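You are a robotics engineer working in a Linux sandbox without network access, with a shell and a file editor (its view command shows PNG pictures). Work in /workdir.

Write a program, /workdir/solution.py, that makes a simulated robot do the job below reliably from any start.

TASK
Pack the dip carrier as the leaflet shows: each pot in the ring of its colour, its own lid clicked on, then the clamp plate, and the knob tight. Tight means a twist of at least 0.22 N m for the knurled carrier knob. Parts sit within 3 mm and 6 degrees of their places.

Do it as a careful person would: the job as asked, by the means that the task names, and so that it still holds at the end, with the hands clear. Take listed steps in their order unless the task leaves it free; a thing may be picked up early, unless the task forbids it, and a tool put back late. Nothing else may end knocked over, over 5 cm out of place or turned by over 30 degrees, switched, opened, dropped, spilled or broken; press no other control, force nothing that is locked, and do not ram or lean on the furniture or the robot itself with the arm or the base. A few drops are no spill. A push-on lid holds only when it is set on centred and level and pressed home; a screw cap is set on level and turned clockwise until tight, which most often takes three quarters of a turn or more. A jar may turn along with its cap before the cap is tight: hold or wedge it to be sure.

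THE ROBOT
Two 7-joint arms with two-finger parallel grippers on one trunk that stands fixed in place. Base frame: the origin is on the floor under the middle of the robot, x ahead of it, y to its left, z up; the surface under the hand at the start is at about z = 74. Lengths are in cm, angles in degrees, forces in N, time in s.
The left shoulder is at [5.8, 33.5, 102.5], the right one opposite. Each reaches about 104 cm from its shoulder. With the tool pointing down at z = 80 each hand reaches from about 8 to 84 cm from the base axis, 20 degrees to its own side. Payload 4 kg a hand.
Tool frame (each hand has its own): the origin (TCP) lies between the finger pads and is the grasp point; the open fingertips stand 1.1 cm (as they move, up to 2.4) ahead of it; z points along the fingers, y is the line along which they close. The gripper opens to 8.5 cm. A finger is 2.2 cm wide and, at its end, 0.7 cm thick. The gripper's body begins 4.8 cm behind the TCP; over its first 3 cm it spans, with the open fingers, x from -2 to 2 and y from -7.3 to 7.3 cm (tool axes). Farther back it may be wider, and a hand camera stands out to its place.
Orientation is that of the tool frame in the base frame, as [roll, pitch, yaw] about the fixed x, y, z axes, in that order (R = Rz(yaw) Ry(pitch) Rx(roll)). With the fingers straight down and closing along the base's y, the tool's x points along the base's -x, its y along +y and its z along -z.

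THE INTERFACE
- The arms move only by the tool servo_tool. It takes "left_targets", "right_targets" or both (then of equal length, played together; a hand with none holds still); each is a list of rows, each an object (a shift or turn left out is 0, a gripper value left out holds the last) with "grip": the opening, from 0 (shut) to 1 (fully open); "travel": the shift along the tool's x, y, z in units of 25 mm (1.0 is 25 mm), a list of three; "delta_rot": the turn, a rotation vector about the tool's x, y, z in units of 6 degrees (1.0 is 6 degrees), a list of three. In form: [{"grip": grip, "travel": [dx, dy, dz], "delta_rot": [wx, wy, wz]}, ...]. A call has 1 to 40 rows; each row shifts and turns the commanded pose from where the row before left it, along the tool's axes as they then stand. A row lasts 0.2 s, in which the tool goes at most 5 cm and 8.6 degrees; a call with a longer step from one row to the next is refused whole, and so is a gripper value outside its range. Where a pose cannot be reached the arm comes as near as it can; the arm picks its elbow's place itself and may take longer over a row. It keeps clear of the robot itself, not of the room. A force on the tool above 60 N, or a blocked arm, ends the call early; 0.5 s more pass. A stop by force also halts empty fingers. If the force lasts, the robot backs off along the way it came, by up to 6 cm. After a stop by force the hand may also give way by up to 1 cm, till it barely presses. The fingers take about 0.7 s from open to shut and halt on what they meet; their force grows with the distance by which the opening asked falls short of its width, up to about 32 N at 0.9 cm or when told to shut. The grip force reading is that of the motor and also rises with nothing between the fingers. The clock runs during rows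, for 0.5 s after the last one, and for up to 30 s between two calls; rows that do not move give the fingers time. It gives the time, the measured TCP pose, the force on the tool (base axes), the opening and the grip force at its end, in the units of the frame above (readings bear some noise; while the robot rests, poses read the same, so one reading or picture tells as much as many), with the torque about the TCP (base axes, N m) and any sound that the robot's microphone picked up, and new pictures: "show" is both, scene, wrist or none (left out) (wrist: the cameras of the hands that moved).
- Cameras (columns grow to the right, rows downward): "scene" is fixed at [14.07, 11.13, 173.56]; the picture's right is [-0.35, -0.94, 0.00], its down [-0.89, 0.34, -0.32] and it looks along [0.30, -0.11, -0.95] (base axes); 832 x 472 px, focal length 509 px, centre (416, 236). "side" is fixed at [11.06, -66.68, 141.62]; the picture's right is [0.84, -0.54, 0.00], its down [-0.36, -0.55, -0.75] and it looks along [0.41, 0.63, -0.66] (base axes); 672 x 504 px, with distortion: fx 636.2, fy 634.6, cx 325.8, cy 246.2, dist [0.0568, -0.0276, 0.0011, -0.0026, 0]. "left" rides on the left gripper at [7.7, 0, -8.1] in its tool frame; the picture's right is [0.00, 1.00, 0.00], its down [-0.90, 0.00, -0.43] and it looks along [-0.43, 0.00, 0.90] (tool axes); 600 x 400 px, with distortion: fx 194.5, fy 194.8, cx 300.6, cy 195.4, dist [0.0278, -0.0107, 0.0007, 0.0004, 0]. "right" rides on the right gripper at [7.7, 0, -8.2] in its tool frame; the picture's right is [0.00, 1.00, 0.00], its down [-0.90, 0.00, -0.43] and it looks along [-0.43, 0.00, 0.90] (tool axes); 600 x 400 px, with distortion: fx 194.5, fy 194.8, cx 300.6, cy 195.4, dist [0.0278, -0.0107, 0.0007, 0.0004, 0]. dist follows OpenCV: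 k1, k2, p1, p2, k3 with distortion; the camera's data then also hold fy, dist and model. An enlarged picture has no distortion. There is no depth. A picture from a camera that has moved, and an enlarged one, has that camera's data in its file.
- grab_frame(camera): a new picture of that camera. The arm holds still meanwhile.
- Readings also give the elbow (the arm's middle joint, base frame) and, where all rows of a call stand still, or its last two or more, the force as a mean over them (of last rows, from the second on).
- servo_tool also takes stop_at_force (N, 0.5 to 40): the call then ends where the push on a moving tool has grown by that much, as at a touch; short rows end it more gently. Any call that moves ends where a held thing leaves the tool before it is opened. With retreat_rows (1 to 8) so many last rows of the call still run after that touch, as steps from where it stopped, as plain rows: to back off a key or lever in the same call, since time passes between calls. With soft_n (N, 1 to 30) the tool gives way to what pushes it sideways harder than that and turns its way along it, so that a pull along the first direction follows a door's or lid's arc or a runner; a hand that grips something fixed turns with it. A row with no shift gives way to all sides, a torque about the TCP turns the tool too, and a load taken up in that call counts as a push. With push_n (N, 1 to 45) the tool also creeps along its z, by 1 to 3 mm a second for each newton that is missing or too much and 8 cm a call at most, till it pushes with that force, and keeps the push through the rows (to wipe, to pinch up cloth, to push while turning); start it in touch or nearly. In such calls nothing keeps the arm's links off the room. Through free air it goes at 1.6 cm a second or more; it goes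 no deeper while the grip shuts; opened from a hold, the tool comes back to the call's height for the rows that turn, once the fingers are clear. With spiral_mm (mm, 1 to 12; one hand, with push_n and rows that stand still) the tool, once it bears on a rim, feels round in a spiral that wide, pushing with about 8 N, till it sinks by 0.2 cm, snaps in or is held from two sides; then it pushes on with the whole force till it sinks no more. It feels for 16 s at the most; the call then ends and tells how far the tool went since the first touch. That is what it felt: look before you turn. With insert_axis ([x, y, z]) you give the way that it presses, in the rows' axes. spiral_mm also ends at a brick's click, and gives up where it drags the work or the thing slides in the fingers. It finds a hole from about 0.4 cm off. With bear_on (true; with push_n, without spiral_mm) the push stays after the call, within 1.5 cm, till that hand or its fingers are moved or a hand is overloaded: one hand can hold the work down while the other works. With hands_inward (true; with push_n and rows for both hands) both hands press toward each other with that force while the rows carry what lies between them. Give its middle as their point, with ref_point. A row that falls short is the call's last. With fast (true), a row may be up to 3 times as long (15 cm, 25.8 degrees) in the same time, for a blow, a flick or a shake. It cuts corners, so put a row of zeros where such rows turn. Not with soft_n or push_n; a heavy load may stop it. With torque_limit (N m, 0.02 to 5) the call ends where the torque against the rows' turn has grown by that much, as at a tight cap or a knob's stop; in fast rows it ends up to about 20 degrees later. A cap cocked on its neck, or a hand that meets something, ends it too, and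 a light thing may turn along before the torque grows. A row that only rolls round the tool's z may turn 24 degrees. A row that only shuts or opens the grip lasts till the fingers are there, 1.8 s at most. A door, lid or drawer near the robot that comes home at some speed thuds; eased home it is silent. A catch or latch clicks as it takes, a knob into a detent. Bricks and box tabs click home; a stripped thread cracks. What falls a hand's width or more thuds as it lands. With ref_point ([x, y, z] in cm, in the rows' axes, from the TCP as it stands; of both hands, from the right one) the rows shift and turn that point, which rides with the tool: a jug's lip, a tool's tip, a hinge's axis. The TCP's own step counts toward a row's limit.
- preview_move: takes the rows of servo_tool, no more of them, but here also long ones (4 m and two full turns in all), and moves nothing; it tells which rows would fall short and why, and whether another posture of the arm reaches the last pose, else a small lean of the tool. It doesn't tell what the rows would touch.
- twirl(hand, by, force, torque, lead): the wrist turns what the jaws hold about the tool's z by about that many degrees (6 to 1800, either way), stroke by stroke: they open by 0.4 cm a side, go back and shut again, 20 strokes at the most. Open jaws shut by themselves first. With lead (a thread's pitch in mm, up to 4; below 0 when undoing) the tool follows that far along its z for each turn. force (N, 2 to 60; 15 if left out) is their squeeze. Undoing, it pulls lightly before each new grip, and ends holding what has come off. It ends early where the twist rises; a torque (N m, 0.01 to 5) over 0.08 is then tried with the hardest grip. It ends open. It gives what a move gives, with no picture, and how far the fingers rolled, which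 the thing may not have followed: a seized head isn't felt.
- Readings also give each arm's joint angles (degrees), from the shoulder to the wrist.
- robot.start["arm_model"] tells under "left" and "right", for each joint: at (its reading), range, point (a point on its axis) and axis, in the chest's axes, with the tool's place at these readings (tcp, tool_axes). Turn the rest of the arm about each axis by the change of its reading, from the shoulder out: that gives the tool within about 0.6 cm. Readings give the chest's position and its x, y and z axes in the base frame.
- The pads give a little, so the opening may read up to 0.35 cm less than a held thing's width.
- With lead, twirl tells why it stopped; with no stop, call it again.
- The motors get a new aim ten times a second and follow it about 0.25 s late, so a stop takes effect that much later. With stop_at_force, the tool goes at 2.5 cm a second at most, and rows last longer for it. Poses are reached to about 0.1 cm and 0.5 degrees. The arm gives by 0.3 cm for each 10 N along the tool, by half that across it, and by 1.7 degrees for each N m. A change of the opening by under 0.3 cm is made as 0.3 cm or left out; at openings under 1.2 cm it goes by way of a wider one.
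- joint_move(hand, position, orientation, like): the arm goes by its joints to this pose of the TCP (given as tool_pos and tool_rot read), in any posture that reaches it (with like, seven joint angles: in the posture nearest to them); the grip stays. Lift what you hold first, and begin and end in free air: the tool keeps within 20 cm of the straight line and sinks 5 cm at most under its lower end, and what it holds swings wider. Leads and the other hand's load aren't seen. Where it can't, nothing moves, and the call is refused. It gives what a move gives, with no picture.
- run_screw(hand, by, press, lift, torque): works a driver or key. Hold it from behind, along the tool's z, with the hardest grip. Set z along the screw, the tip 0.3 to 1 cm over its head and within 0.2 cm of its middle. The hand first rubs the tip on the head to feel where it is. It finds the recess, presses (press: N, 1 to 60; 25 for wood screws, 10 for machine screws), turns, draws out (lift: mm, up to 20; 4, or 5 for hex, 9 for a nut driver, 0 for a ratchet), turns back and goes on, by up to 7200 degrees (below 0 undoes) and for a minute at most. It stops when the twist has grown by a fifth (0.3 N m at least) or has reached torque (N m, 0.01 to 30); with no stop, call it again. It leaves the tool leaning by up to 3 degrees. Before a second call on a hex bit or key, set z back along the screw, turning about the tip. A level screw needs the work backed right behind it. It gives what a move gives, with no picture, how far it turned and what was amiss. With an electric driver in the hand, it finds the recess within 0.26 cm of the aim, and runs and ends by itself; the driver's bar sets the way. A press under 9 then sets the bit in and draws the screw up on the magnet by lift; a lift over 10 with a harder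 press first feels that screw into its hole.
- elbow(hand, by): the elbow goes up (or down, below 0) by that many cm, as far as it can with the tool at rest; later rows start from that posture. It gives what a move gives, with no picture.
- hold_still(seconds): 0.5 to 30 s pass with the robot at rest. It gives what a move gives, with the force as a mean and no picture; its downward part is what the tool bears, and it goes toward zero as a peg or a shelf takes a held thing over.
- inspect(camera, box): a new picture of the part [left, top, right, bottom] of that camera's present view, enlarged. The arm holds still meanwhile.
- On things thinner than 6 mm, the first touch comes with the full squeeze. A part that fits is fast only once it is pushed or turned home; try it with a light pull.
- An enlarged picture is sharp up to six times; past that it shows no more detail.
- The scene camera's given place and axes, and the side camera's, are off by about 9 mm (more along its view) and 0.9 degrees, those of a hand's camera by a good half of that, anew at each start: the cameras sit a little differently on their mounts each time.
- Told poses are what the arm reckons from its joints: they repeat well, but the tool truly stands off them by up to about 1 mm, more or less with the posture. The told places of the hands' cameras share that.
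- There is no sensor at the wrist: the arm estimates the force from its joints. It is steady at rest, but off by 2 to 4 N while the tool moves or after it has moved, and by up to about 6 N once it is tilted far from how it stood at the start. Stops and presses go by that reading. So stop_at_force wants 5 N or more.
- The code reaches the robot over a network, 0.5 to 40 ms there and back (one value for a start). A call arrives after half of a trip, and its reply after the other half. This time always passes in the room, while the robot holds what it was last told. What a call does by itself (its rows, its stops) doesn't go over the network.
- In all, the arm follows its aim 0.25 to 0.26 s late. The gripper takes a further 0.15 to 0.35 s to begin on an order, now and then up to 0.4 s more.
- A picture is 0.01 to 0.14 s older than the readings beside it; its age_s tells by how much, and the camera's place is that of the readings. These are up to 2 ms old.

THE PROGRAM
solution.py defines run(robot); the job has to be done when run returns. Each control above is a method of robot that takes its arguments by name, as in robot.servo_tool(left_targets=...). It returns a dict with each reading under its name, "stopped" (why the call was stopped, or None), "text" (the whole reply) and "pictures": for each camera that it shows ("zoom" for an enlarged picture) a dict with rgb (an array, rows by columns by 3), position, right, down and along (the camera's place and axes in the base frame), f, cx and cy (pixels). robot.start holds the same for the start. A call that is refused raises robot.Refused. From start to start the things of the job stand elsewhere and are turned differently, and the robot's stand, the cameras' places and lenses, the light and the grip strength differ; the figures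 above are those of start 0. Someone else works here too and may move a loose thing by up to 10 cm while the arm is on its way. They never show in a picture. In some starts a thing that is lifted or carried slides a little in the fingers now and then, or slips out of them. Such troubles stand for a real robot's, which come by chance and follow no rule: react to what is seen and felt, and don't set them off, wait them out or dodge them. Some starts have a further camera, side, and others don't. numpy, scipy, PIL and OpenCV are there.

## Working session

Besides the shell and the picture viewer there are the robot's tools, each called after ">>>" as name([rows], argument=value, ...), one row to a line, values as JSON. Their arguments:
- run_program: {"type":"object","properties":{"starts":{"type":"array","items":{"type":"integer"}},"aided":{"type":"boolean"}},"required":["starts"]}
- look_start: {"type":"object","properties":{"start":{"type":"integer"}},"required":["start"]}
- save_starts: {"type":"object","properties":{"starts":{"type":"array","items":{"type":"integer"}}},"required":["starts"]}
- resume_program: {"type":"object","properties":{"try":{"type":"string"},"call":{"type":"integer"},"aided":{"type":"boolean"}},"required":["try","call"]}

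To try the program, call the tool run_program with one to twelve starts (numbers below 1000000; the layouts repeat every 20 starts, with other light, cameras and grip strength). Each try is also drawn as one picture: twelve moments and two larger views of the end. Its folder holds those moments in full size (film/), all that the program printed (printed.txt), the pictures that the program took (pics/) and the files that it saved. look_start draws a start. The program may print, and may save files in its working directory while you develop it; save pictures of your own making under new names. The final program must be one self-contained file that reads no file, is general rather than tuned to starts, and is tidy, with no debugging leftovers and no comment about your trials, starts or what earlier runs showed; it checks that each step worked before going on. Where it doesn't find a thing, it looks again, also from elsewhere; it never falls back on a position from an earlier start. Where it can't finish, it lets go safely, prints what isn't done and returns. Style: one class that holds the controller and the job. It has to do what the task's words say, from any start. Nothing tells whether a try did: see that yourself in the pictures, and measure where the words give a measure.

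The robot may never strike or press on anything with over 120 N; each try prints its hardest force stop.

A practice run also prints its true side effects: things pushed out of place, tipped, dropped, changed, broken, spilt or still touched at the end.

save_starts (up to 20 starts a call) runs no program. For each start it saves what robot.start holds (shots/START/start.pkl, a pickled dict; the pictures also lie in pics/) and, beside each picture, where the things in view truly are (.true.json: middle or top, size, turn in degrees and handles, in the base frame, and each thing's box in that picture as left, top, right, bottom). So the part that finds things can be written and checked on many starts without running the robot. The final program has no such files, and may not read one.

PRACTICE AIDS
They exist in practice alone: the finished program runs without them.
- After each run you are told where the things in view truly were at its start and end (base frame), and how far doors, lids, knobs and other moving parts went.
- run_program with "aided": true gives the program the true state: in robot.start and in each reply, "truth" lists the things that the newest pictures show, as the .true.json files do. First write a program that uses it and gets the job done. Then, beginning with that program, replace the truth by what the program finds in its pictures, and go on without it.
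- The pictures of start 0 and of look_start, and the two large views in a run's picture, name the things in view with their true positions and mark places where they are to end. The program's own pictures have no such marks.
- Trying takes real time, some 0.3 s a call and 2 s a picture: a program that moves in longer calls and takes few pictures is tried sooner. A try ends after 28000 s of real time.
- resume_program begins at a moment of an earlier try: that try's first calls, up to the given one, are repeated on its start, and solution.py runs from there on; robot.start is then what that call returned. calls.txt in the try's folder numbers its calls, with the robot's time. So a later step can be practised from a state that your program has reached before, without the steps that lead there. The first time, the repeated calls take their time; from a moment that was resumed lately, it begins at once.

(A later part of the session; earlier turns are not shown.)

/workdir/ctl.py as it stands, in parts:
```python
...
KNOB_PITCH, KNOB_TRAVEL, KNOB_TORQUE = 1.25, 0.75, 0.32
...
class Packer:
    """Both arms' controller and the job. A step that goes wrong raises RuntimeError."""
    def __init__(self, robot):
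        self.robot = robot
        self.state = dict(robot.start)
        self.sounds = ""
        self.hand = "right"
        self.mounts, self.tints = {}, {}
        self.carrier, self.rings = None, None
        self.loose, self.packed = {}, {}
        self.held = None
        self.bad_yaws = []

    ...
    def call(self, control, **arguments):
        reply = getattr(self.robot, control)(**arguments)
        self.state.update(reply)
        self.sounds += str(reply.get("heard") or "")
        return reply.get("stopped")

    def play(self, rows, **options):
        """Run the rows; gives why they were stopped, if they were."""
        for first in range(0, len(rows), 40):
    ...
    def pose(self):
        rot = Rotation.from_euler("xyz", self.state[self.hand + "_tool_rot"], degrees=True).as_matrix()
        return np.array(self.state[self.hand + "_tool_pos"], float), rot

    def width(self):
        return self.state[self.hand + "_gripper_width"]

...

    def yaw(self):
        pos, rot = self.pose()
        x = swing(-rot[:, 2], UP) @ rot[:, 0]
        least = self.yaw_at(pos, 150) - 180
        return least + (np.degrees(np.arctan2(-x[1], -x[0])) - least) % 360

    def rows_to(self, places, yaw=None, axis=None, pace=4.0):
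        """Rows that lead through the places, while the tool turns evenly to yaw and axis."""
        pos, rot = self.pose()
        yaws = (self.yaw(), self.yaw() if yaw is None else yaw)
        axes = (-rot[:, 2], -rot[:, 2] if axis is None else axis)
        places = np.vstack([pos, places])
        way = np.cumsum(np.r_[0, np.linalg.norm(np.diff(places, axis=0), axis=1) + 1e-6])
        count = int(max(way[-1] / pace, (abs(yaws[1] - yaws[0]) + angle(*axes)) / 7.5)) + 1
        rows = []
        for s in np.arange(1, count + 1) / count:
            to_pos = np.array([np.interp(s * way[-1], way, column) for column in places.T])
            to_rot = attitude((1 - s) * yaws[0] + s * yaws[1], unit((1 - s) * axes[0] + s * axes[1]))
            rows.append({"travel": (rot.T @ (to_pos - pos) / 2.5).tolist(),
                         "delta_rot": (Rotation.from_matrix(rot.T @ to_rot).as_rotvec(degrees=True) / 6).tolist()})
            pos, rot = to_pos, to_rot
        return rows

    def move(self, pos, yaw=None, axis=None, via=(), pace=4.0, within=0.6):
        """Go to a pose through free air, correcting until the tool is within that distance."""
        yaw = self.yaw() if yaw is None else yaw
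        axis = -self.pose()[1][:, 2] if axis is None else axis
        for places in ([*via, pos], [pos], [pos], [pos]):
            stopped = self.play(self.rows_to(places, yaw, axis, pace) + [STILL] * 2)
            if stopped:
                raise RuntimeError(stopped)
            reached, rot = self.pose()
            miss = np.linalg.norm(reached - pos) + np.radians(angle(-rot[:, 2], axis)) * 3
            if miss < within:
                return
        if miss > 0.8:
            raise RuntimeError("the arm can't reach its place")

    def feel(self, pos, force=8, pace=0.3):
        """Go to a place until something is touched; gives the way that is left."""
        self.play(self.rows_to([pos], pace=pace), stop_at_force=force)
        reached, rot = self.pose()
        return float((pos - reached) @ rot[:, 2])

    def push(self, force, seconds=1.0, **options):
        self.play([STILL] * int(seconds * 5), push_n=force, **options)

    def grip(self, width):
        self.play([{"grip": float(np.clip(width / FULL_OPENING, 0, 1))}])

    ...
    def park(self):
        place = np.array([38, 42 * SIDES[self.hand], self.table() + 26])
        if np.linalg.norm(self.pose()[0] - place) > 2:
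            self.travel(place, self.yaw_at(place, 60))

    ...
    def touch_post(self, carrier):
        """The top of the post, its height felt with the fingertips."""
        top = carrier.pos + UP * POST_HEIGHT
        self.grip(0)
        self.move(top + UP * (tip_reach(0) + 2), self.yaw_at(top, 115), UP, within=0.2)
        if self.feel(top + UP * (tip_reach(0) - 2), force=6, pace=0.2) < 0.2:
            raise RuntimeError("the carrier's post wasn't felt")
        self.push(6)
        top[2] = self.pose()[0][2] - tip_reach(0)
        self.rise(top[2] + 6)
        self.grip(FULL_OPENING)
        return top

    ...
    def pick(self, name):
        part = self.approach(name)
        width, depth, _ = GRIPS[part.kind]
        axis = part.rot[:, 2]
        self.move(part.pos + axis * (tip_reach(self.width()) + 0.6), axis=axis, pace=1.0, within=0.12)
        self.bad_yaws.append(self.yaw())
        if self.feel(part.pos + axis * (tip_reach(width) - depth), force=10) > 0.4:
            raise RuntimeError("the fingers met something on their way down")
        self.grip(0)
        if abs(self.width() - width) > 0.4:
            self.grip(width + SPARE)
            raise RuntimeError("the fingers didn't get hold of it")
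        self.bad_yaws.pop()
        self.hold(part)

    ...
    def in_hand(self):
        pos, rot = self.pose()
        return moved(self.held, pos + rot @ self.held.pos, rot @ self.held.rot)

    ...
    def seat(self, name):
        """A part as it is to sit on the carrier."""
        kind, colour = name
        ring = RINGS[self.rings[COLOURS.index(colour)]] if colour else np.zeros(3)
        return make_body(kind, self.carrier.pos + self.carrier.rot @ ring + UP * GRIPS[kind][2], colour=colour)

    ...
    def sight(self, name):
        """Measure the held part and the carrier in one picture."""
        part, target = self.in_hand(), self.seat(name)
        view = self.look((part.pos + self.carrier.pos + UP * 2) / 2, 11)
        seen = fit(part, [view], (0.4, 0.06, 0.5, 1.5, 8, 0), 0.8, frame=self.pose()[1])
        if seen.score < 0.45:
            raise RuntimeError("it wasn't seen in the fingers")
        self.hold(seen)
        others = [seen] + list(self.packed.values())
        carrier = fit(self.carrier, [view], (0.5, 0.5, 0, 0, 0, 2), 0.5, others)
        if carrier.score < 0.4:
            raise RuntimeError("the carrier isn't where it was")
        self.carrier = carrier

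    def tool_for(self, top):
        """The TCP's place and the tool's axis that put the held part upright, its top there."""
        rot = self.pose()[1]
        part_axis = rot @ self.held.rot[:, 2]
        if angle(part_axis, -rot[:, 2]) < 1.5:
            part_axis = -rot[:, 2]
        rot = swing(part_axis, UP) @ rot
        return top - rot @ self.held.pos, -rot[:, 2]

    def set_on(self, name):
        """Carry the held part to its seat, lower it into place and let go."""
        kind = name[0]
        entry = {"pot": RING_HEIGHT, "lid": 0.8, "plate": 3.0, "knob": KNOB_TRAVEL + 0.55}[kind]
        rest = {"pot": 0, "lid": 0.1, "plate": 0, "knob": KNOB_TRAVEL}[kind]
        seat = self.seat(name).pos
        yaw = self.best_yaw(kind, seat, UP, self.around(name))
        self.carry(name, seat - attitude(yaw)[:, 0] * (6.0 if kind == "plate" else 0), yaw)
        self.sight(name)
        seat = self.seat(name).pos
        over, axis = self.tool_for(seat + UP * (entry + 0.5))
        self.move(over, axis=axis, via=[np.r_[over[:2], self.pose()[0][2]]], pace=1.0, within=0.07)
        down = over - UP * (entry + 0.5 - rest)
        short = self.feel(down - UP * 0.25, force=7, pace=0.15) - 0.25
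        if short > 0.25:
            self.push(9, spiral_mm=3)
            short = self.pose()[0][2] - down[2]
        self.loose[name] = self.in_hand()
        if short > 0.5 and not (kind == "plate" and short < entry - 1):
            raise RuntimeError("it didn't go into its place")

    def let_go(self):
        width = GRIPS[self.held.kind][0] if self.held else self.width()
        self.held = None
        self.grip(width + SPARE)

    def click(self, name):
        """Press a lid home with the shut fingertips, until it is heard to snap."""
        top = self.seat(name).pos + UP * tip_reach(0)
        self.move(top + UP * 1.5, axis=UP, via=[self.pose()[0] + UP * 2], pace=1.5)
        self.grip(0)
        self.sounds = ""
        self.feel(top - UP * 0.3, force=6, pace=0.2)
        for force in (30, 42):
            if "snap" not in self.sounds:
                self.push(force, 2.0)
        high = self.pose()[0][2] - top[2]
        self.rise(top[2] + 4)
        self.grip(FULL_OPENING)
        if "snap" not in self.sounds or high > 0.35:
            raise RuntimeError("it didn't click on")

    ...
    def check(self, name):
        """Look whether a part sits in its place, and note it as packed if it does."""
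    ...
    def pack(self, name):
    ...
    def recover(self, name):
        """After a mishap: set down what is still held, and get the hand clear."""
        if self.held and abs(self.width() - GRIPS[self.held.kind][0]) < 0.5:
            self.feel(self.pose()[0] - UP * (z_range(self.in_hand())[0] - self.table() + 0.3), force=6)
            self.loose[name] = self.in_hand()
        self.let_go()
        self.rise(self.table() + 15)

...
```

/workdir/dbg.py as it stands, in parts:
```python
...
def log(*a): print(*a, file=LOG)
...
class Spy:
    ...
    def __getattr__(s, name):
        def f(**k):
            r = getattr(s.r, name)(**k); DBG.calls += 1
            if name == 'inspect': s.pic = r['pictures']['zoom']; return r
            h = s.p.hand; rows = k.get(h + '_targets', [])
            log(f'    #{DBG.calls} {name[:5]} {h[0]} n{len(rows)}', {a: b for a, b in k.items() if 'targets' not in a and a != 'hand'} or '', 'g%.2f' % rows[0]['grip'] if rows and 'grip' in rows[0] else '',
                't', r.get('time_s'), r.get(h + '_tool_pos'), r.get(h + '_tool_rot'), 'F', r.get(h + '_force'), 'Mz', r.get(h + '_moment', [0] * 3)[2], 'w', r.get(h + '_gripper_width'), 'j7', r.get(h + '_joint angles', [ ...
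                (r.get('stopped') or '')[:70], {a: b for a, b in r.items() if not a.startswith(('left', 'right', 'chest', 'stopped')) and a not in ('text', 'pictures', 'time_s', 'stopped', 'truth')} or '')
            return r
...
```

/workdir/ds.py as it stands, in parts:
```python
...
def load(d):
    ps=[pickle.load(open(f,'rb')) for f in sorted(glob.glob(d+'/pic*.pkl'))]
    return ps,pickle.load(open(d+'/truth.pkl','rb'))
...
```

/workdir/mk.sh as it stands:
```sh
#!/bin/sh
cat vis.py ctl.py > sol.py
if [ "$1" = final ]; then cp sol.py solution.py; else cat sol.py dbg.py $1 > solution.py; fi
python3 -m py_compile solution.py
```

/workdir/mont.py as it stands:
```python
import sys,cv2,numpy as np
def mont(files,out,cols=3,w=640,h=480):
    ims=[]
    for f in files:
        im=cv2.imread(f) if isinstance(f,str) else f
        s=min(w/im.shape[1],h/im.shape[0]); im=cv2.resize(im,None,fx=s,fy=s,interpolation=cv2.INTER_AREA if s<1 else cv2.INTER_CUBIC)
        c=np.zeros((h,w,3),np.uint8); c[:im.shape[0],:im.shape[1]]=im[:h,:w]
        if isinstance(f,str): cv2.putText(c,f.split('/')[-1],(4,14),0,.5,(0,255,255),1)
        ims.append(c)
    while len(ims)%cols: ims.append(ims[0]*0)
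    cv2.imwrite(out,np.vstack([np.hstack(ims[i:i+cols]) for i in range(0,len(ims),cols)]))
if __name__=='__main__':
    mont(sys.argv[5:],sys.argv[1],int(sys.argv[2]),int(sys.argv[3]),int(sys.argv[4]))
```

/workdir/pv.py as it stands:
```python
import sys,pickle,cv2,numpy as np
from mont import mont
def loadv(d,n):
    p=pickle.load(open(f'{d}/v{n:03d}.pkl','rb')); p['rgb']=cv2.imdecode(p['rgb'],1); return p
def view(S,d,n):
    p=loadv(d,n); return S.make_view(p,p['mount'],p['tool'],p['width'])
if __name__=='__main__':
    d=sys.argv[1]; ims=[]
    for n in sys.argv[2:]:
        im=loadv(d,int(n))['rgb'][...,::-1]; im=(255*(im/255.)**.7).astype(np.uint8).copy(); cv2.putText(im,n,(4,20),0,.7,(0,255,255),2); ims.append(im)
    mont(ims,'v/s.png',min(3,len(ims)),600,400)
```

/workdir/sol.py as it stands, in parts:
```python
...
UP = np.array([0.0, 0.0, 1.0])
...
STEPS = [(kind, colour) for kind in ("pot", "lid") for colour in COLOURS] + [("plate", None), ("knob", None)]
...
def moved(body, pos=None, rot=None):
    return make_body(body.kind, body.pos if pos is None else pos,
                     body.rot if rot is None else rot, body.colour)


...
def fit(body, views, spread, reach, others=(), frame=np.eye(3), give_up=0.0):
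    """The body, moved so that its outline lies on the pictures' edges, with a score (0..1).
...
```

View /workdir/v/s.png

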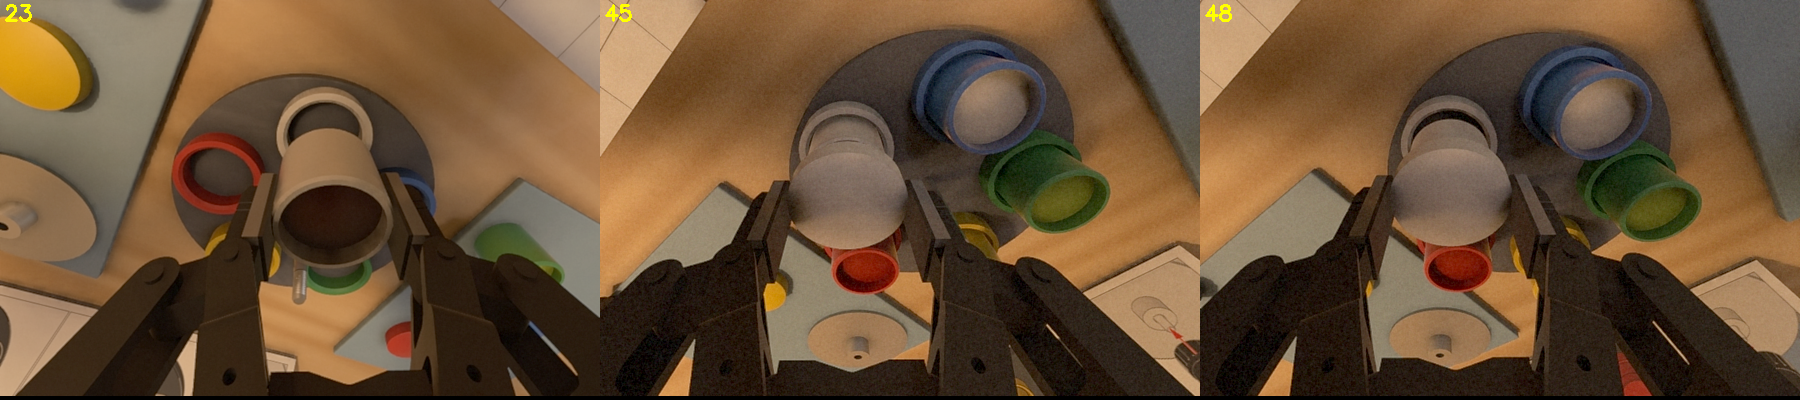

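```bash
cd /workdir && grep -h -m2 -o "stopped in row.*" runs/004_start0/printed.txt | cut -c1-400; python3 - <<'E'
s=open('ctl.py').read()
s=s.replace('''        self.sounds += str(reply.get("heard") or "")
        return reply.get("stopped")
''','''        self.sounds += str(reply.get("heard") or "")
        if reply.get("stopped") or control != "servo_tool" or "push_n" in arguments:
            self.aims.pop(self.hand, None)
        return reply.get("stopped")
''')
s=s.replace('''        self.mounts, self.tints = {}, {}
''','''        self.aims, self.mounts, self.tints = {}, {}, {}
''')
s=s.replace('''        pos, rot = self.pose()
        yaws = (self.yaw(), self.yaw() if yaw is None else yaw)
        axes = (-rot[:, 2], -rot[:, 2] if axis is None else axis)
''','''        pos, rot = self.aim()
        yaws = (self.yaw(), self.yaw() if yaw is None else yaw)
        axes = (-rot[:, 2], -rot[:, 2] if axis is None else axis)
''')
s=s.replace('''            pos, rot = to_pos, to_rot
        return rows
''','''            pos, rot = to_pos, to_rot
        self.aims[self.hand] = (pos, rot)
        return rows
''')
s=s.replace('''    def width(self):''','''    def aim(self):
        """The pose that the arm was last sent to if it got there, else the pose it has."""
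        pos, rot = self.pose()
        aim = self.aims.get(self.hand)
        return aim if aim and np.linalg.norm(aim[0] - pos) < 0.2 and np.abs(aim[1] - rot).max() < 0.015 else (pos, rot)

    def width(self):''')
s=s.replace('''    def yaw(self):
        pos, rot = self.pose()''','''    def yaw(self):
        pos, rot = self.aim()''')
s=s.replace("axis = -self.pose()[1][:, 2] if axis is None else axis","axis = -self.aim()[1][:, 2] if axis is None else axis")
s=s.replace('''            if miss < within:
                return
''','''            if miss < within:
                return
            self.aims.pop(self.hand)
''')
s=s.replace("within=0.07)","within=0.15)").replace("within=0.12)","within=0.2)")
s=s.replace('''        self.grip(0)
        self.sounds = ""
''','''        self.grip(0)
''').replace('''        down = over - UP * (entry + 0.5 - rest)
''','''        down = over - UP * (entry + 0.5 - rest)
        self.sounds = ""
''').replace('''        for force in (30, 42):
            if "snap" not in self.sounds:
                self.push(force, 2.0)
''','''        self.push(30, 2.0)
        if "snap" not in self.sounds:
            self.push(42, 2.0)
''')
s=s.replace('''        rot = self.pose()[1]
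        part_axis = rot @ self.held.rot[:, 2]''','''        rot = self.aim()[1]
        part_axis = rot @ self.held.rot[:, 2]''')
open('ctl.py','w').write(s)
s=open('dbg.py').read()
s=s.replace("""(r.get('stopped') or '')[:70],""","""('e', np.array(r[h + '_tool_pos']) - s.p.aims[h][0])[1] if h in s.p.aims else '', (r.get('stopped') or '')[:70],""")
s+='''def resume(p, path):
    p.__dict__.update(pickle.load(open('/workdir/runs/' + path, 'rb'))); p.__dict__.setdefault('aims', {})
'''
open('dbg.py','w').write(s)
E
ls runs/009_start0/state*; cat > r1.py <<'E'
def MAIN(p):
    resume(p,'009_start0/state180.pkl')
    for name in STEPS[5:]:
        for a in range(3):
            try: p.pack(name); break
            except RuntimeError as e: print(name,e); p.recover(name)
    p.park()
E
./mk.sh r1.py
```

```text
stopped in row 18 (right hand): the force on the tool changed by as much as was asked; the commanded pose now lies on the row's line, as far along as the tool got {'stopped in row 18 (right hand)': "the force on the tool changed by as much as was asked; the commanded pose now lies on the row's line, as far along as the tool got"}
stopped in row 14 (right hand): the force on the tool changed by as much as was asked; the commanded pose now lies on the row's line, as far along as the tool got {'stopped in row 14 (right hand)': "the force on the tool changed by as much as was asked; the commanded pose now lies on the row's line, as far along as the tool got"}
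runs/009_start0/state105.pkl
runs/009_start0/state127.pkl
runs/009_start0/state147.pkl
runs/009_start0/state162.pkl
runs/009_start0/state180.pkl
runs/009_start0/state207.pkl
runs/009_start0/state237.pkl
runs/009_start0/state265.pkl
runs/009_start0/state54.pkl
runs/009_start0/state67.pkl
runs/009_start0/state85.pkl
```

>>> resume_program(try="009_start0", call=180)

```text
start 0: the program ran to its end; ended at 694 s after 276 calls; force stops 0; side effects: none; picture: runs/010_start0/film.png
truly, at the start (base frame, cm): slate dip carrier middle [43.4, 0.9, 78.5], turned 1.0 degrees; red dip pot middle [33.2, -17.3, 76.8], turned 67.0 degrees; yellow dip pot middle [45.4, 21.1, 76.8], turned 92.0 degrees; green dip pot middle [38.3, 18.6, 76.8], turned 64.0 degrees; blue dip pot middle [44.6, -33.4, 76.8], turned -136.0 degrees; white dip pot middle [36.1, 29.8, 76.8], turned 92.0 degrees; clamp plate middle [56.6, -18.5, 75.6], turned 90.0 degrees; red dip lid middle [54.4, 21.5, 75.3], turned 92.0 degrees; yellow dip lid middle [42.5, -18.6, 75.3], turned -17.0 degrees; green dip lid middle [54.1, 30.5, 75.3], turned 92.0 degrees; blue dip lid middle [45.1, 30.1, 75.3], turned 92.0 degrees; white dip lid middle [54.0, -33.8, 75.3], turned 31.0 degrees; knurled carrier knob middle [33.6, -31.5, 76.0], turned 54.0 degrees; dip pot board middle [47.2, 28.2, 74.4], turned -88.0 degrees; dip lid board middle [47.8, -24.0, 74.4], turned -90.0 degrees; dip carrier leaflet middle [77.8, -6.9, 87.3], turned -85.0 degrees
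truly, at the end (base frame, cm): slate dip carrier middle [43.2, 0.8, 78.5], turned 1.0 degrees; red dip pot middle [43.4, -6.1, 77.6], turned 37.0 degrees; yellow dip pot middle [49.8, -1.1, 77.6], turned 131.0 degrees; green dip pot middle [47.2, 6.3, 77.6], turned 56.0 degrees; blue dip pot middle [39.2, 6.2, 77.6], turned -106.0 degrees; white dip pot middle [36.9, -1.4, 77.6], turned 49.0 degrees; clamp plate middle [43.2, 0.8, 80.9], turned 126.0 degrees; red dip lid middle [43.4, -6.1, 79.4], turned 120.0 degrees; yellow dip lid middle [49.7, -1.1, 79.5], turned 22.0 degrees; green dip lid middle [47.2, 6.3, 79.4], turned 62.0 degrees; blue dip lid middle [39.2, 6.2, 79.4], turned 93.0 degrees; white dip lid middle [36.9, -1.4, 79.5], turned 67.0 degrees; knurled carrier knob middle [48.5, 4.7, 81.4], turned 152.0 degrees; dip pot board middle [47.2, 28.2, 74.4], turned -88.0 degrees; dip lid board middle [47.8, -24.0, 74.4], turned -90.0 degrees
('knob', None) the carrier isn't where it was
('knob', None) the carrier isn't where it was
('knob', None) the arm can't reach its place
calls 276 pics 63 sim 694.0 real 407
```

```bash
cd /workdir && cat > lg.sh <<'E'
#!/bin/sh
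# compact log view: lg.sh run 'from' 'to'
sed -n "/$2/,/$3/p" runs/$1/log.txt | sed -e 's/ j7 [-0-9.]* ez [0-9.]*//' -e "s/'stop_at_force'/saf/" -e 's/servo //' -e 's/stopped in row \([0-9]*\) ([a-z]* hand): the force.*/STOP\1/' -e 's/, /,/g' -e 's/^ *//' | grep -v '^look' | cut -c1-200
E
chmod +x lg.sh; grep -E "heard|^> (pack|click)|push_n|^!!" runs/010_start0/log.txt | sed -e 's/ j7 [-0-9.]* ez [0-9.]*//' -e 's/, /,/g' | cut -c1-150 | head -40;  ./lg.sh 010_start0 "pack ('plate" "recover"
```

```text
> pack ('lid','white') (after call 0)
    #17 servo r n1  g0.81 t 306.9 [36.93,-1.27,80.81] [179.8,0.1,135.6] F [-0.4,-0.5,-0.1] Mz 0.08 w 6.88 [ 0.04  0.02 -0.01]  {'heard': 'snap'}
> click ('lid','white') (after call 17)
    #21 servo r n10 {'push_n': 30}  t 315.3 [37.09,-1.29,82.33] [179.4,0.3,135.6] F [-2.8,-7.8,29.0] Mz -0.08 w 0.0   
> pack ('lid','blue') (after call 26)
> click ('lid','blue') (after call 44)
    #48 servo l n10 {'push_n': 30}  t 357.0 [39.47,6.38,82.29] [-179.8,0.2,-114.2] F [-4.1,4.4,29.7] Mz 0.06 w 0.0   {'heard': 'snap'}
> pack ('lid','green') (after call 53)
> click ('lid','green') (after call 70)
    #74 servo l n10 {'push_n': 30}  t 395.9 [47.46,6.34,82.3] [-179.3,0.1,-133.2] F [-5.9,1.2,28.9] Mz -0.05 w 0.0   {'heard': 'snap'}
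> pack ('lid','yellow') (after call 79)
    #98 servo r n1  g0.81 t 430.2 [49.84,-0.99,80.97] [-179.9,0.0,161.2] F [1.7,-1.3,-0.3] Mz -0.12 w 6.88 [-0.02  0.12  0.02]  {'heard': 'snap'}
> click ('lid','yellow') (after call 98)
    #102 servo r n10 {'push_n': 30}  t 438.3 [50.03,-0.97,82.34] [179.8,0.2,161.3] F [-3.9,-7.8,29.9] Mz 0.09 w 0.0   
> pack ('lid','red') (after call 107)
> click ('lid','red') (after call 126)
    #130 servo l n10 {'push_n': 30}  t 483.3 [43.63,-5.98,82.31] [-179.7,0.0,-85.9] F [-5.6,5.4,29.6] Mz 0.14 w 0.0   {'heard': 'snap'}
> pack ('plate',None) (after call 135)
    #154 servo r n5 {'push_n': 9,'spiral_mm': 3}  t 525.1 [43.28,0.93,82.95] [179.8,0.7,142.1] F [2.5,-1.0,0.7] Mz 0.06 w 2.52  stopped in row 5 (righ
> pack ('knob',None) (after call 157)
!! sight: the carrier isn't where it was
!! pack: the carrier isn't where it was
> pack ('knob',None) (after call 173)
!! sight: the carrier isn't where it was
!! pack: the carrier isn't where it was
> pack ('knob',None) (after call 189)
!! survey: the arm can't reach its place
!! search: the arm can't reach its place
!! pack: the arm can't reach its place
> pack ('plate',None) (after call 135)
#136 l n3   t 490.1 [43.58,-5.89,89.03] [-179.5,-0.1,-85.9] F [0.6,-1.1,-1.6] Mz 0.04 w 8.47 [-0.01  0.03 -0.02]  
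#137 l n15   t 493.7 [38.14,42.07,99.96] [-179.7,-0.3,-105.2] F [-0.5,-1.3,-0.5] Mz -0.07 w 8.47 [ 0.14  0.07 -0.09]  
#138 r n10   t 496.3 [57.25,-19.46,89.11] [180.0,0.0,116.6] F [-1.6,-2.3,0.7] Mz 0.08 w 8.53 [ 0.06 -0.03  0.06]  
#139 r n1  g0.47 t 497.6 [57.26,-19.46,89.12] [-180.0,0.0,116.5] F [-1.5,-2.2,0.8] Mz 0.08 w 3.95 [ 0.07 -0.03  0.07]  
fit  plate [ 56.62 -18.42  76.47] t0.3 s0.84 d [-0.13  0.11  0.02] pics [21]
fit  plate [ 56.61 -18.42  76.47] t0.0 s0.84 d [-0.01 -0.01  0.  ] pics [21]
#141 r n4   t 499.1 [56.61,-18.41,83.49] [180.0,0.0,116.6] F [0.5,-1.1,-1.0] Mz 0.05 w 3.95 [-0.    0.01  0.02]  
#142 r n7 {saf: 10}  t 501.1 [56.6,-18.46,80.11] [180.0,0.0,116.6] F [0.8,-0.3,1.3] Mz 0.06 w 3.95 [-0.01 -0.04  0.09]  
#143 r n1   t 501.8 [56.62,-18.47,80.16] [-180.0,0.0,116.5] F [0.6,-0.4,1.1] Mz 0.03 w 3.95 [ 0.01 -0.05  0.14]  
fit  plate [ 56.62 -18.43  76.46] t0.2 s0.82 d [ 0.01 -0.   -0.02] pics [21,22]
fit  plate [ 56.62 -18.43  76.46] t0.0 s0.82 d [-0.01 -0.    0.  ] pics [21,22]
#145 r n3   t 503.1 [56.65,-18.45,79.39] [-180.0,0.0,116.5] F [-0.2,0.0,1.5] Mz 0.07 w 3.95 [ 0.03 -0.02  0.08]  
#146 r n6 {saf: 10}  t 504.9 [56.71,-18.43,77.72] [180.0,0.0,116.6] F [0.6,-0.5,1.4] Mz 0.07 w 3.95 [0.09 0.   0.08]  
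#147 r n1  g0.00 t 506.0 [56.7,-18.43,77.73] [180.0,0.0,116.6] F [0.4,-0.6,1.6] Mz 0.12 w 2.6 [0.08 0.   0.09]  
> carry ('plate',None) (after call 147)
#148 r n12   t 509.0 [56.74,-18.44,87.32] [180.0,0.0,116.5] F [-0.1,-1.5,-1.7] Mz -0.03 w 2.55 [ 0.04 -0.01  0.1 ]  
#149 r n11   t 511.7 [48.26,-2.71,87.3] [-179.9,0.0,142.4] F [1.1,-0.7,-0.9] Mz 0.07 w 2.55 [0.   0.05 0.08]  
> sight ('plate',None) (after call 149)
fit  plate [48.27 -2.71 86.03] t0.0 s0.79 d [0.09 0.04 0.  ] pics [23]
fit  carrier [43.47  0.94 75.65] t0.0 s0.59 d [-0.03  0.03 -0.  ] pics [23]
#151 r n9   t 514.2 [43.47,0.9,86.58] [-179.9,0.0,142.4] F [0.5,0.0,0.5] Mz 0.12 w 2.52 [ 0.01 -0.03  0.17]  
#152 r n3   t 515.4 [43.47,0.94,86.4] [-179.9,0.0,142.4] F [0.3,-0.1,0.6] Mz 0.13 w 2.52 [ 0.01  0.01 -0.01]  
#153 r n26 {saf: 7}  t 519.9 [43.46,0.95,84.26] [-179.9,0.0,142.4] F [0.2,-0.2,0.9] Mz 0.05 w 2.52 [0.   0.02 1.6 ] STOP20
#154 r n5 {'push_n': 9,'spiral_mm': 3}  t 525.1 [43.28,0.93,82.95] [179.8,0.7,142.1] F [2.5,-1.0,0.7] Mz 0.06 w 2.52  stopped in row 5 (right hand): it sank and bears again,or is held fro {'the right 
#155 r n1  g0.47 t 526.3 [43.28,0.93,82.94] [179.8,0.7,142.1] F [1.4,-0.5,0.2] Mz 0.13 w 3.95   
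> check ('plate',None) (after call 155)
#156 r n6   t 528.0 [43.18,0.98,89.67] [179.8,0.7,142.1] F [-1.1,-1.4,1.1] Mz -0.01 w 3.95 [-0.03  0.02  0.02]  
fit  plate [43.32  0.95 81.69] t0.3 s0.81 d [-0.15  0.01  0.04] pics [24]
> pack ('knob',None) (after call 157)
#158 r n11   t 530.9 [33.81,-32.44,88.96] [179.9,-0.2,104.2] F [0.2,-0.8,-0.2] Mz -0.02 w 3.95 [-0.05 -0.02 -0.09]  
#159 r n1  g0.56 t 532.0 [33.81,-32.44,88.97] [179.9,-0.2,104.2] F [0.2,-0.9,-0.2] Mz -0.02 w 4.75 [-0.05 -0.02 -0.08]  
fit  knob [ 33.62 -31.46  77.28] t0.8 s0.79 d [-0.   -0.01  0.01] pics [25]
fit  knob [ 33.63 -31.45  77.29] t0.0 s0.79 d [0.01 0.01 0.01] pics [25]
#161 r n4   t 533.5 [33.65,-31.39,84.22] [179.9,-0.2,104.2] F [0.3,-1.4,1.7] Mz 0.02 w 4.75 [ 0.02  0.06 -0.07]  
#162 r n8 {saf: 10}  t 535.7 [33.68,-31.42,80.59] [180.0,-0.2,104.2] F [-0.1,0.7,1.2] Mz 0.03 w 4.75 [ 0.05  0.03 -0.12]  
#163 r n1   t 536.4 [33.67,-31.42,80.6] [179.9,-0.2,104.2] F [-0.2,0.7,1.2] Mz 0.04 w 4.75 [ 0.04  0.03 -0.11]  
fit  knob [ 33.63 -31.45  77.31] t0.3 s0.81 d [0.   0.   0.02] pics [25,26]
fit  knob [ 33.63 -31.44  77.31] t0.0 s0.81 d [ 0.  0. -0.] pics [25,26]
#165 r n3   t 537.7 [33.63,-31.45,79.97] [179.9,-0.2,104.2] F [0.7,-0.2,1.5] Mz 0.08 w 4.75 [-0.   -0.01 -0.07]  
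#166 r n8 {saf: 10}  t 539.9 [33.72,-31.44,77.82] [179.9,-0.2,104.3] F [0.9,-1.6,0.6] Mz 0.07 w 4.75 [ 0.09  0.   -0.11]  
#167 r n1  g0.00 t 541.0 [33.72,-31.44,77.84] [179.9,-0.2,104.3] F [0.8,-1.6,0.9] Mz 0.02 w 3.35 [ 0.09  0.   -0.09]  
> carry ('knob',None) (after call 167)
#168 r n12   t 544.0 [33.71,-31.41,87.14] [179.9,-0.2,104.3] F [0.5,-0.4,-0.4] Mz -0.06 w 3.35 [-0.01  0.03 -0.13]  
#169 r n19   t 548.3 [43.47,0.95,87.25] [179.6,-0.2,142.5] F [0.9,-2.0,-0.2] Mz -0.02 w 3.35 [-0.    0.01 -0.02]  
> sight ('knob',None) (after call 169)
fit  knob [43.57  0.91 86.64] t1.2 s0.77 d [ 0.16  0.02 -0.08] pics [27]
fit  carrier [43.45  0.9  75.65] t0.0 s0.00 d [-0.02 -0.04 -0.  ] pics [27]
!! sight: the carrier isn't where it was
!! pack: the carrier isn't where it was
> recover ('knob',None) (after call 170)
```

```bash
cd /workdir && python3 - <<'E'
s=open('ctl.py').read()
a=s.index('        others = [seen] + list(self.packed.values())'); b=s.index('    def tool_for')
s=s[:a]+'''        plate = self.packed.get(("plate", None))
        mark = plate or self.carrier
        found = fit(mark, [view], (0.5, 0.5, 0, 0, 0, 2), 0.5, [seen] + ([] if plate else list(self.packed.values())))
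        if found.score < 0.4:
            raise RuntimeError("the carrier isn't where it was")
        self.carrier = moved(self.carrier, np.r_[found.pos[:2], self.carrier.pos[2]], None if plate else found.rot)

'''+s[b:]
s=s.replace("        part, target = self.in_hand(), self.seat(name)\n","        part = self.in_hand()\n")
open('ctl.py','w').write(s)
E
cat > r1.py <<'E'
def MAIN(p):
    resume(p,'010_start0/state157.pkl')
    name=STEPS[-1]
    p.pick(name); p.set_on(name)
    for i in range(9):
        st=p.call("twirl", hand=p.hand, by=360, force=25, torque=KNOB_TORQUE, lead=KNOB_PITCH)
        log([l for l in p.state['text'].split('\n') if not l.startswith(('left','chest','right_'))])
        if st: break
    p.let_go(); p.check(name); p.park()
E
./mk.sh r1.py; grep -c . runs/010_start0/calls.txt; sed -n 335,340p runs/010_start0/calls.txt | cut -c1-150; python3 pv.py runs/010_start0 23 24 27
```

```text
456
335 526.3 s servo_tool
336 528.0 s servo_tool
337 528.1 s inspect
338 530.9 s servo_tool
339 532.0 s servo_tool
340 532.1 s inspect
```

>>> resume_program(try="010_start0", call=337)

```text
start 0: the program ran to its end; ended at 553 s after 14 calls; force stops 0; side effects: dip knob is still touched; picture: runs/011_start0/film.png
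truly, at the start (base frame, cm): slate dip carrier middle [43.4, 0.9, 78.5], turned 1.0 degrees; red dip pot middle [33.2, -17.3, 76.8], turned 67.0 degrees; yellow dip pot middle [45.4, 21.1, 76.8], turned 92.0 degrees; green dip pot middle [38.3, 18.6, 76.8], turned 64.0 degrees; blue dip pot middle [44.6, -33.4, 76.8], turned -136.0 degrees; white dip pot middle [36.1, 29.8, 76.8], turned 92.0 degrees; clamp plate middle [56.6, -18.5, 75.6], turned 90.0 degrees; red dip lid middle [54.4, 21.5, 75.3], turned 92.0 degrees; yellow dip lid middle [42.5, -18.6, 75.3], turned -17.0 degrees; green dip lid middle [54.1, 30.5, 75.3], turned 92.0 degrees; blue dip lid middle [45.1, 30.1, 75.3], turned 92.0 degrees; white dip lid middle [54.0, -33.8, 75.3], turned 31.0 degrees; knurled carrier knob middle [33.6, -31.5, 76.0], turned 54.0 degrees; dip pot board middle [47.2, 28.2, 74.4], turned -88.0 degrees; dip lid board middle [47.8, -24.0, 74.4], turned -90.0 degrees; dip carrier leaflet middle [77.8, -6.9, 87.3], turned -85.0 degrees
truly, at the end (base frame, cm): slate dip carrier middle [43.2, 1.1, 78.5], turned 1.0 degrees; red dip pot middle [43.4, -5.7, 77.6], turned 37.0 degrees; yellow dip pot middle [49.7, -0.8, 77.6], turned 131.0 degrees; green dip pot middle [47.2, 6.6, 77.6], turned 56.0 degrees; blue dip pot middle [39.2, 6.5, 77.6], turned -106.0 degrees; white dip pot middle [36.8, -1.0, 77.6], turned 49.0 degrees; clamp plate middle [56.6, -18.5, 75.6], turned 92.0 degrees; red dip lid middle [43.4, -5.7, 79.4], turned 121.0 degrees; yellow dip lid middle [49.7, -0.7, 79.5], turned 23.0 degrees; green dip lid middle [47.2, 6.6, 79.4], turned 58.0 degrees; blue dip lid middle [39.2, 6.5, 79.4], turned 93.0 degrees; white dip lid middle [36.8, -1.0, 79.5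], turned 67.0 degrees; knurled carrier knob middle [43.5, 1.0, 85.6], turned 96.0 degrees; dip lid board middle [47.8, -24.0, 74.4], turned -90.0 degrees; dip pot board middle [47.2, 28.2, 74.4], turned -88.0 degrees; dip carrier leaflet middle [77.8, -6.9, 87.3], turned -85.0 degrees
Traceback (most recent call last):
  File "solution.py", line 1004, in run
    try: MAIN(p)
         ~~~~^^^
  File "solution.py", line 1013, in MAIN
    p.pick(name); p.set_on(name)
                  ~~~~~~~~^^^^^^
  File "solution.py", line 843, in set_on
    self.sight(name)
    ~~~~~~~~~~^^^^^^
  File "solution.py", line 988, in g
    try: return f(self, *a, **k)
                ~^^^^^^^^^^^^^^^
  File "solution.py", line 823, in sight
    raise RuntimeError("the carrier isn't where it was")
RuntimeError: the carrier isn't where it was

calls 14 pics 3 sim 552.8 real 19
```

View /workdir/v/s.png

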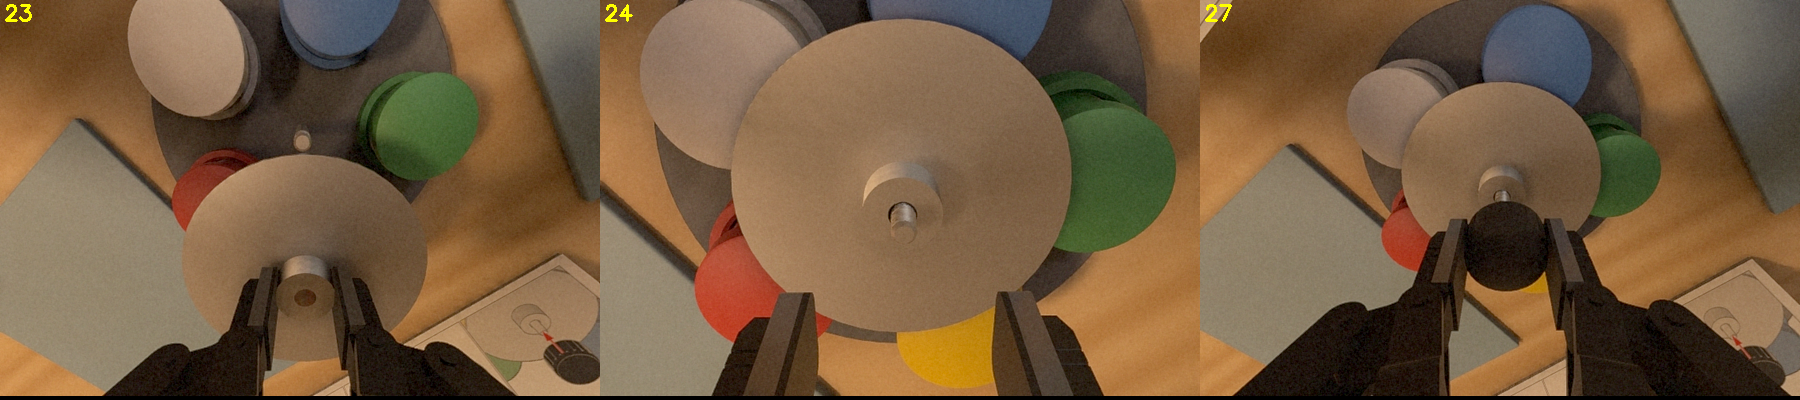

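```bash
cd /workdir && python3 - <<'E'
s=open('ctl.py').read()
s=s.replace('''        short = self.feel(down - UP * 0.25, force=7, pace=0.15) - 0.25
        if short > 0.25:
            self.push(9, spiral_mm=3)
''','''        past = -0.12 if kind == "lid" else 0.25
        short = self.feel(down - UP * past, force=7, pace=0.15) - past
        if short > 0.25:
            self.push(9, 2.0, **({"spiral_mm": 3} if short > entry - rest - 0.5 else {}))
''')
open('ctl.py','w').write(s)
E
cat > r1.py <<'E'
def tighten(p):
    for i in range(9):
        st=p.call("twirl", hand=p.hand, by=360, force=25, torque=KNOB_TORQUE, lead=KNOB_PITCH)
        log([l for l in p.state['text'].split('\n') if not l.startswith(('left','chest','right_'))])
        if st: break
    p.let_go()
Packer.tighten=tighten
def MAIN(p):
    resume(p,'009_start0/state180.pkl')
    for name in STEPS[5:]:
        for a in range(3):
            try: p.pack(name); break
            except RuntimeError as e: print(name,e); p.recover(name)
    p.park()
E
./mk.sh r1.py
```

```text
(no output)
```

>>> resume_program(try="009_start0", call=180)

```text
start 0: the program ran to its end; ended at 753 s after 182 calls; force stops 0; side effects: none; picture: runs/012_start0/film.png
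truly, at the start (base frame, cm): slate dip carrier middle [43.4, 0.9, 78.5], turned 1.0 degrees; red dip pot middle [33.2, -17.3, 76.8], turned 67.0 degrees; yellow dip pot middle [45.4, 21.1, 76.8], turned 92.0 degrees; green dip pot middle [38.3, 18.6, 76.8], turned 64.0 degrees; blue dip pot middle [44.6, -33.4, 76.8], turned -136.0 degrees; white dip pot middle [36.1, 29.8, 76.8], turned 92.0 degrees; clamp plate middle [56.6, -18.5, 75.6], turned 90.0 degrees; red dip lid middle [54.4, 21.5, 75.3], turned 92.0 degrees; yellow dip lid middle [42.5, -18.6, 75.3], turned -17.0 degrees; green dip lid middle [54.1, 30.5, 75.3], turned 92.0 degrees; blue dip lid middle [45.1, 30.1, 75.3], turned 92.0 degrees; white dip lid middle [54.0, -33.8, 75.3], turned 31.0 degrees; knurled carrier knob middle [33.6, -31.5, 76.0], turned 54.0 degrees; dip pot board middle [47.2, 28.2, 74.4], turned -88.0 degrees; dip lid board middle [47.8, -24.0, 74.4], turned -90.0 degrees; dip carrier leaflet middle [77.8, -6.9, 87.3], turned -85.0 degrees
truly, at the end (base frame, cm): slate dip carrier middle [43.4, 0.9, 78.5], turned 1.0 degrees; red dip pot middle [43.6, -5.9, 77.6], turned 37.0 degrees; yellow dip pot middle [49.9, -1.0, 77.6], turned 131.0 degrees; green dip pot middle [47.4, 6.4, 77.6], turned 56.0 degrees; blue dip pot middle [39.4, 6.3, 77.6], turned -106.0 degrees; white dip pot middle [37.0, -1.2, 77.6], turned 48.0 degrees; clamp plate middle [43.4, 0.9, 80.7], turned 116.0 degrees; red dip lid middle [43.6, -5.9, 79.3], turned 120.0 degrees; yellow dip lid middle [49.9, -1.0, 79.3], turned 22.0 degrees; green dip lid middle [47.4, 6.4, 79.4], turned 62.0 degrees; blue dip lid middle [39.4, 6.3, 79.3], turned 89.0 degrees; white dip lid middle [37.0, -1.2, 79.4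], turned 67.0 degrees; knurled carrier knob middle [43.4, 0.9, 82.8], turned 9.0 degrees; dip pot board middle [47.2, 28.2, 74.4], turned -88.0 degrees; dip lid board middle [47.8, -24.0, 74.4], turned -90.0 degrees
calls 182 pics 28 sim 753.1 real 421
```

```bash
cd /workdir && grep -E "heard|^> (pack|click)|push_n|^!!" runs/012_start0/log.txt | sed -e 's/ j7 [-0-9.]* ez [0-9.]*//' -e 's/, /,/g' | cut -c1-150 | head -22;  ./lg.sh 012_start0 "sight ('plate" "check"; ./lg.sh 012_start0 "sight ('knob" "XXX" | cut -c1-330;  grep "^\[" runs/012_start0/log.txt | tail -1
```

```text
> pack ('lid','white') (after call 0)
> click ('lid','white') (after call 17)
    #21 servo r n10 {'push_n': 30}  t 314.3 [37.05,-1.21,82.22] [179.5,0.3,135.8] F [-3.6,-7.2,29.0] Mz 0.1 w 0.0   {'heard': 'snap'}
> pack ('lid','blue') (after call 26)
> click ('lid','blue') (after call 44)
    #48 servo l n10 {'push_n': 30}  t 354.7 [39.5,6.31,82.31] [-179.7,-0.1,-118.8] F [-1.9,3.1,30.8] Mz -0.01 w 0.0   {'heard': 'snap'}
> pack ('lid','green') (after call 53)
> click ('lid','green') (after call 70)
    #74 servo l n10 {'push_n': 30}  t 392.6 [47.45,6.33,82.31] [-179.7,0.2,-132.9] F [-4.7,3.2,30.4] Mz 0.06 w 0.0   {'heard': 'snap'}
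> pack ('lid','yellow') (after call 79)
> click ('lid','yellow') (after call 97)
    #101 servo r n10 {'push_n': 30}  t 433.4 [50.04,-1.06,82.23] [179.9,0.2,161.1] F [-5.0,-8.4,30.2] Mz 0.07 w 0.0   {'heard': 'snap'}
> pack ('lid','red') (after call 106)
> click ('lid','red') (after call 125)
    #129 servo l n10 {'push_n': 30}  t 477.0 [43.69,-5.98,82.32] [-179.6,-0.5,-86.3] F [-4.5,3.9,28.9] Mz 0.13 w 0.0   {'heard': 'snap'}
> pack ('plate',None) (after call 134)
> pack ('knob',None) (after call 155)
> sight ('plate',None) (after call 148)
fit  plate [48.28 -2.77 85.89] t0.2 s0.80 d [ 0.02 -0.02  0.03] pics [23]
fit  carrier [43.44  0.94 75.65] t0.0 s0.60 d [-0.06  0.03 -0.  ] pics [23]
#150 r n9   t 507.8 [43.65,0.64,86.17] [-179.8,0.1,142.1] F [0.4,-1.3,-0.7] Mz 0.15 w 2.6 [ 0.12 -0.2  -0.11]  
#151 r n3   t 508.9 [43.49,0.84,86.3] [-179.8,0.1,142.6] F [0.6,-2.0,-1.5] Mz 0.01 w 2.6 [-0.04  0.    0.02]  
#152 r n26 {saf: 7}  t 514.7 [43.52,0.82,82.75] [180.0,0.0,142.5] F [1.0,-0.5,2.1] Mz 0.01 w 2.6 [-0.01 -0.02  0.22]  
#153 r n1  g0.47 t 515.8 [43.52,0.82,82.75] [180.0,0.0,142.5] F [1.3,-0.4,1.2] Mz 0.04 w 4.0 [-0.01 -0.02  0.22]  
> check ('plate',None) (after call 153)
> sight ('knob',None) (after call 168)
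fit  knob [43.47  0.84 86.74] t0.6 s0.77 d [ 0.12 -0.02 -0.05] pics [27]
fit  plate [43.44  0.92 81.58] t0.1 s0.78 d [ 0.01 -0.02  0.  ] pics [27]
#170 r n3   t 540.1 [43.32,0.91,86.74] [-180.0,-0.1,142.3] F [-0.1,-2.0,1.1] Mz 0.18 w 3.35 [-0.03 -0.05  0.09]  
#171 r n9 {saf: 7}  t 542.4 [43.38,0.9,85.46] [-180.0,-0.1,142.3] F [1.4,-1.3,-0.4] Mz 0.07 w 3.35 [ 0.03 -0.06  0.11]  
#172 twirl r n0 {'by': 360,'force': 25,'torque': 0.32,'lead': 1.25}  t 565.6 [43.39,0.9,85.38] [179.9,-0.2,-37.8] F [1.1,-0.7,1.6] Mz 0.17 w 5.05 [ 0.04 -0.06  0.03]  {'fingers rolled': 360.0,'strokes
['time_s: 565.6','fingers rolled: 360.0','strokes: 3']
#173 twirl r n0 {'by': 360,'force': 25,'torque': 0.32,'lead': 1.25}  t 600.8 [43.39,0.9,85.34] [179.8,-0.1,-37.7] F [0.4,-0.8,-0.6] Mz 0.04 w 5.05   {'fingers rolled': 360.0,'strokes': 4}
['time_s: 600.8','fingers rolled: 360.0','strokes: 4']
#174 twirl r n0 {'by': 360,'force': 25,'torque': 0.32,'lead': 1.25}  t 634.7 [43.36,0.95,85.27] [179.4,0.0,-37.8] F [-0.1,-2.2,-0.1] Mz -0.04 w 5.05   {'fingers rolled': 360.0,'strokes': 4}
['time_s: 634.7','fingers rolled: 360.0','strokes: 4']
#175 twirl r n0 {'by': 360,'force': 25,'torque': 0.32,'lead': 1.25}  t 668.7 [43.38,0.95,85.18] [179.0,-0.1,-38.0] F [0.3,-1.7,-0.3] Mz 0.05 w 5.0   {'fingers rolled': 360.0,'strokes': 4}
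['time_s: 668.7','fingers rolled: 360.0','strokes: 4']
#176 twirl r n0 {'by': 360,'force': 25,'torque': 0.32,'lead': 1.25}  t 703.0 [43.39,0.98,85.18] [177.8,-0.6,-38.0] F [0.4,-1.3,-0.4] Mz 0.08 w 5.0   {'fingers rolled': 360.0,'strokes': 4}
['time_s: 703.0','fingers rolled: 360.0','strokes: 4']
#177 twirl r n0 {'by': 360,'force': 25,'torque': 0.32,'lead': 1.25}  t 737.1 [43.43,0.96,85.14] [177.5,-0.3,-38.0] F [-0.2,-0.9,0.1] Mz 0.03 w 4.92   {'fingers rolled': 360.0,'strokes': 4}
['time_s: 737.1','fingers rolled: 360.0','strokes: 4']
#178 twirl r n0 {'by': 360,'force': 25,'torque': 0.32,'lead': 1.25}  t 746.2 [43.4,1.0,85.12] [-178.3,-2.1,-157.3] F [0.8,-0.8,0.6] Mz 0.45 w 3.35  it has come off its thread and is still held {'finge
['time_s: 746.2','fingers rolled: 120.0','strokes: 2','stopped: it has come off its thread and is still held']
#179 r n1  g0.56 t 747.5 [43.4,1.0,85.12] [-178.3,-2.1,-158.1] F [0.2,-1.0,0.5] Mz -0.07 w 4.85   
> check ('knob',None) (after call 179)
#180 r n6   t 749.3 [43.56,1.21,92.15] [-178.4,-2.1,-158.1] F [-0.9,-1.8,1.2] Mz -0.04 w 4.85 [ 0.02 -0.04  0.  ]  
fit  knob [43.39  0.9  84.03] t0.2 s0.92 d [-0.05 -0.03 -0.12] pics [28]
#182 r n16   t 753.1 [37.93,-42.04,100.05] [-180.0,-0.1,105.3] F [-1.4,-0.8,0.2] Mz -0.05 w 4.85 [-0.07 -0.04  0.  ]  
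['time_s: 746.2', 'fingers rolled: 120.0', 'strokes: 2', 'stopped: it has come off its thread and is still held']
```

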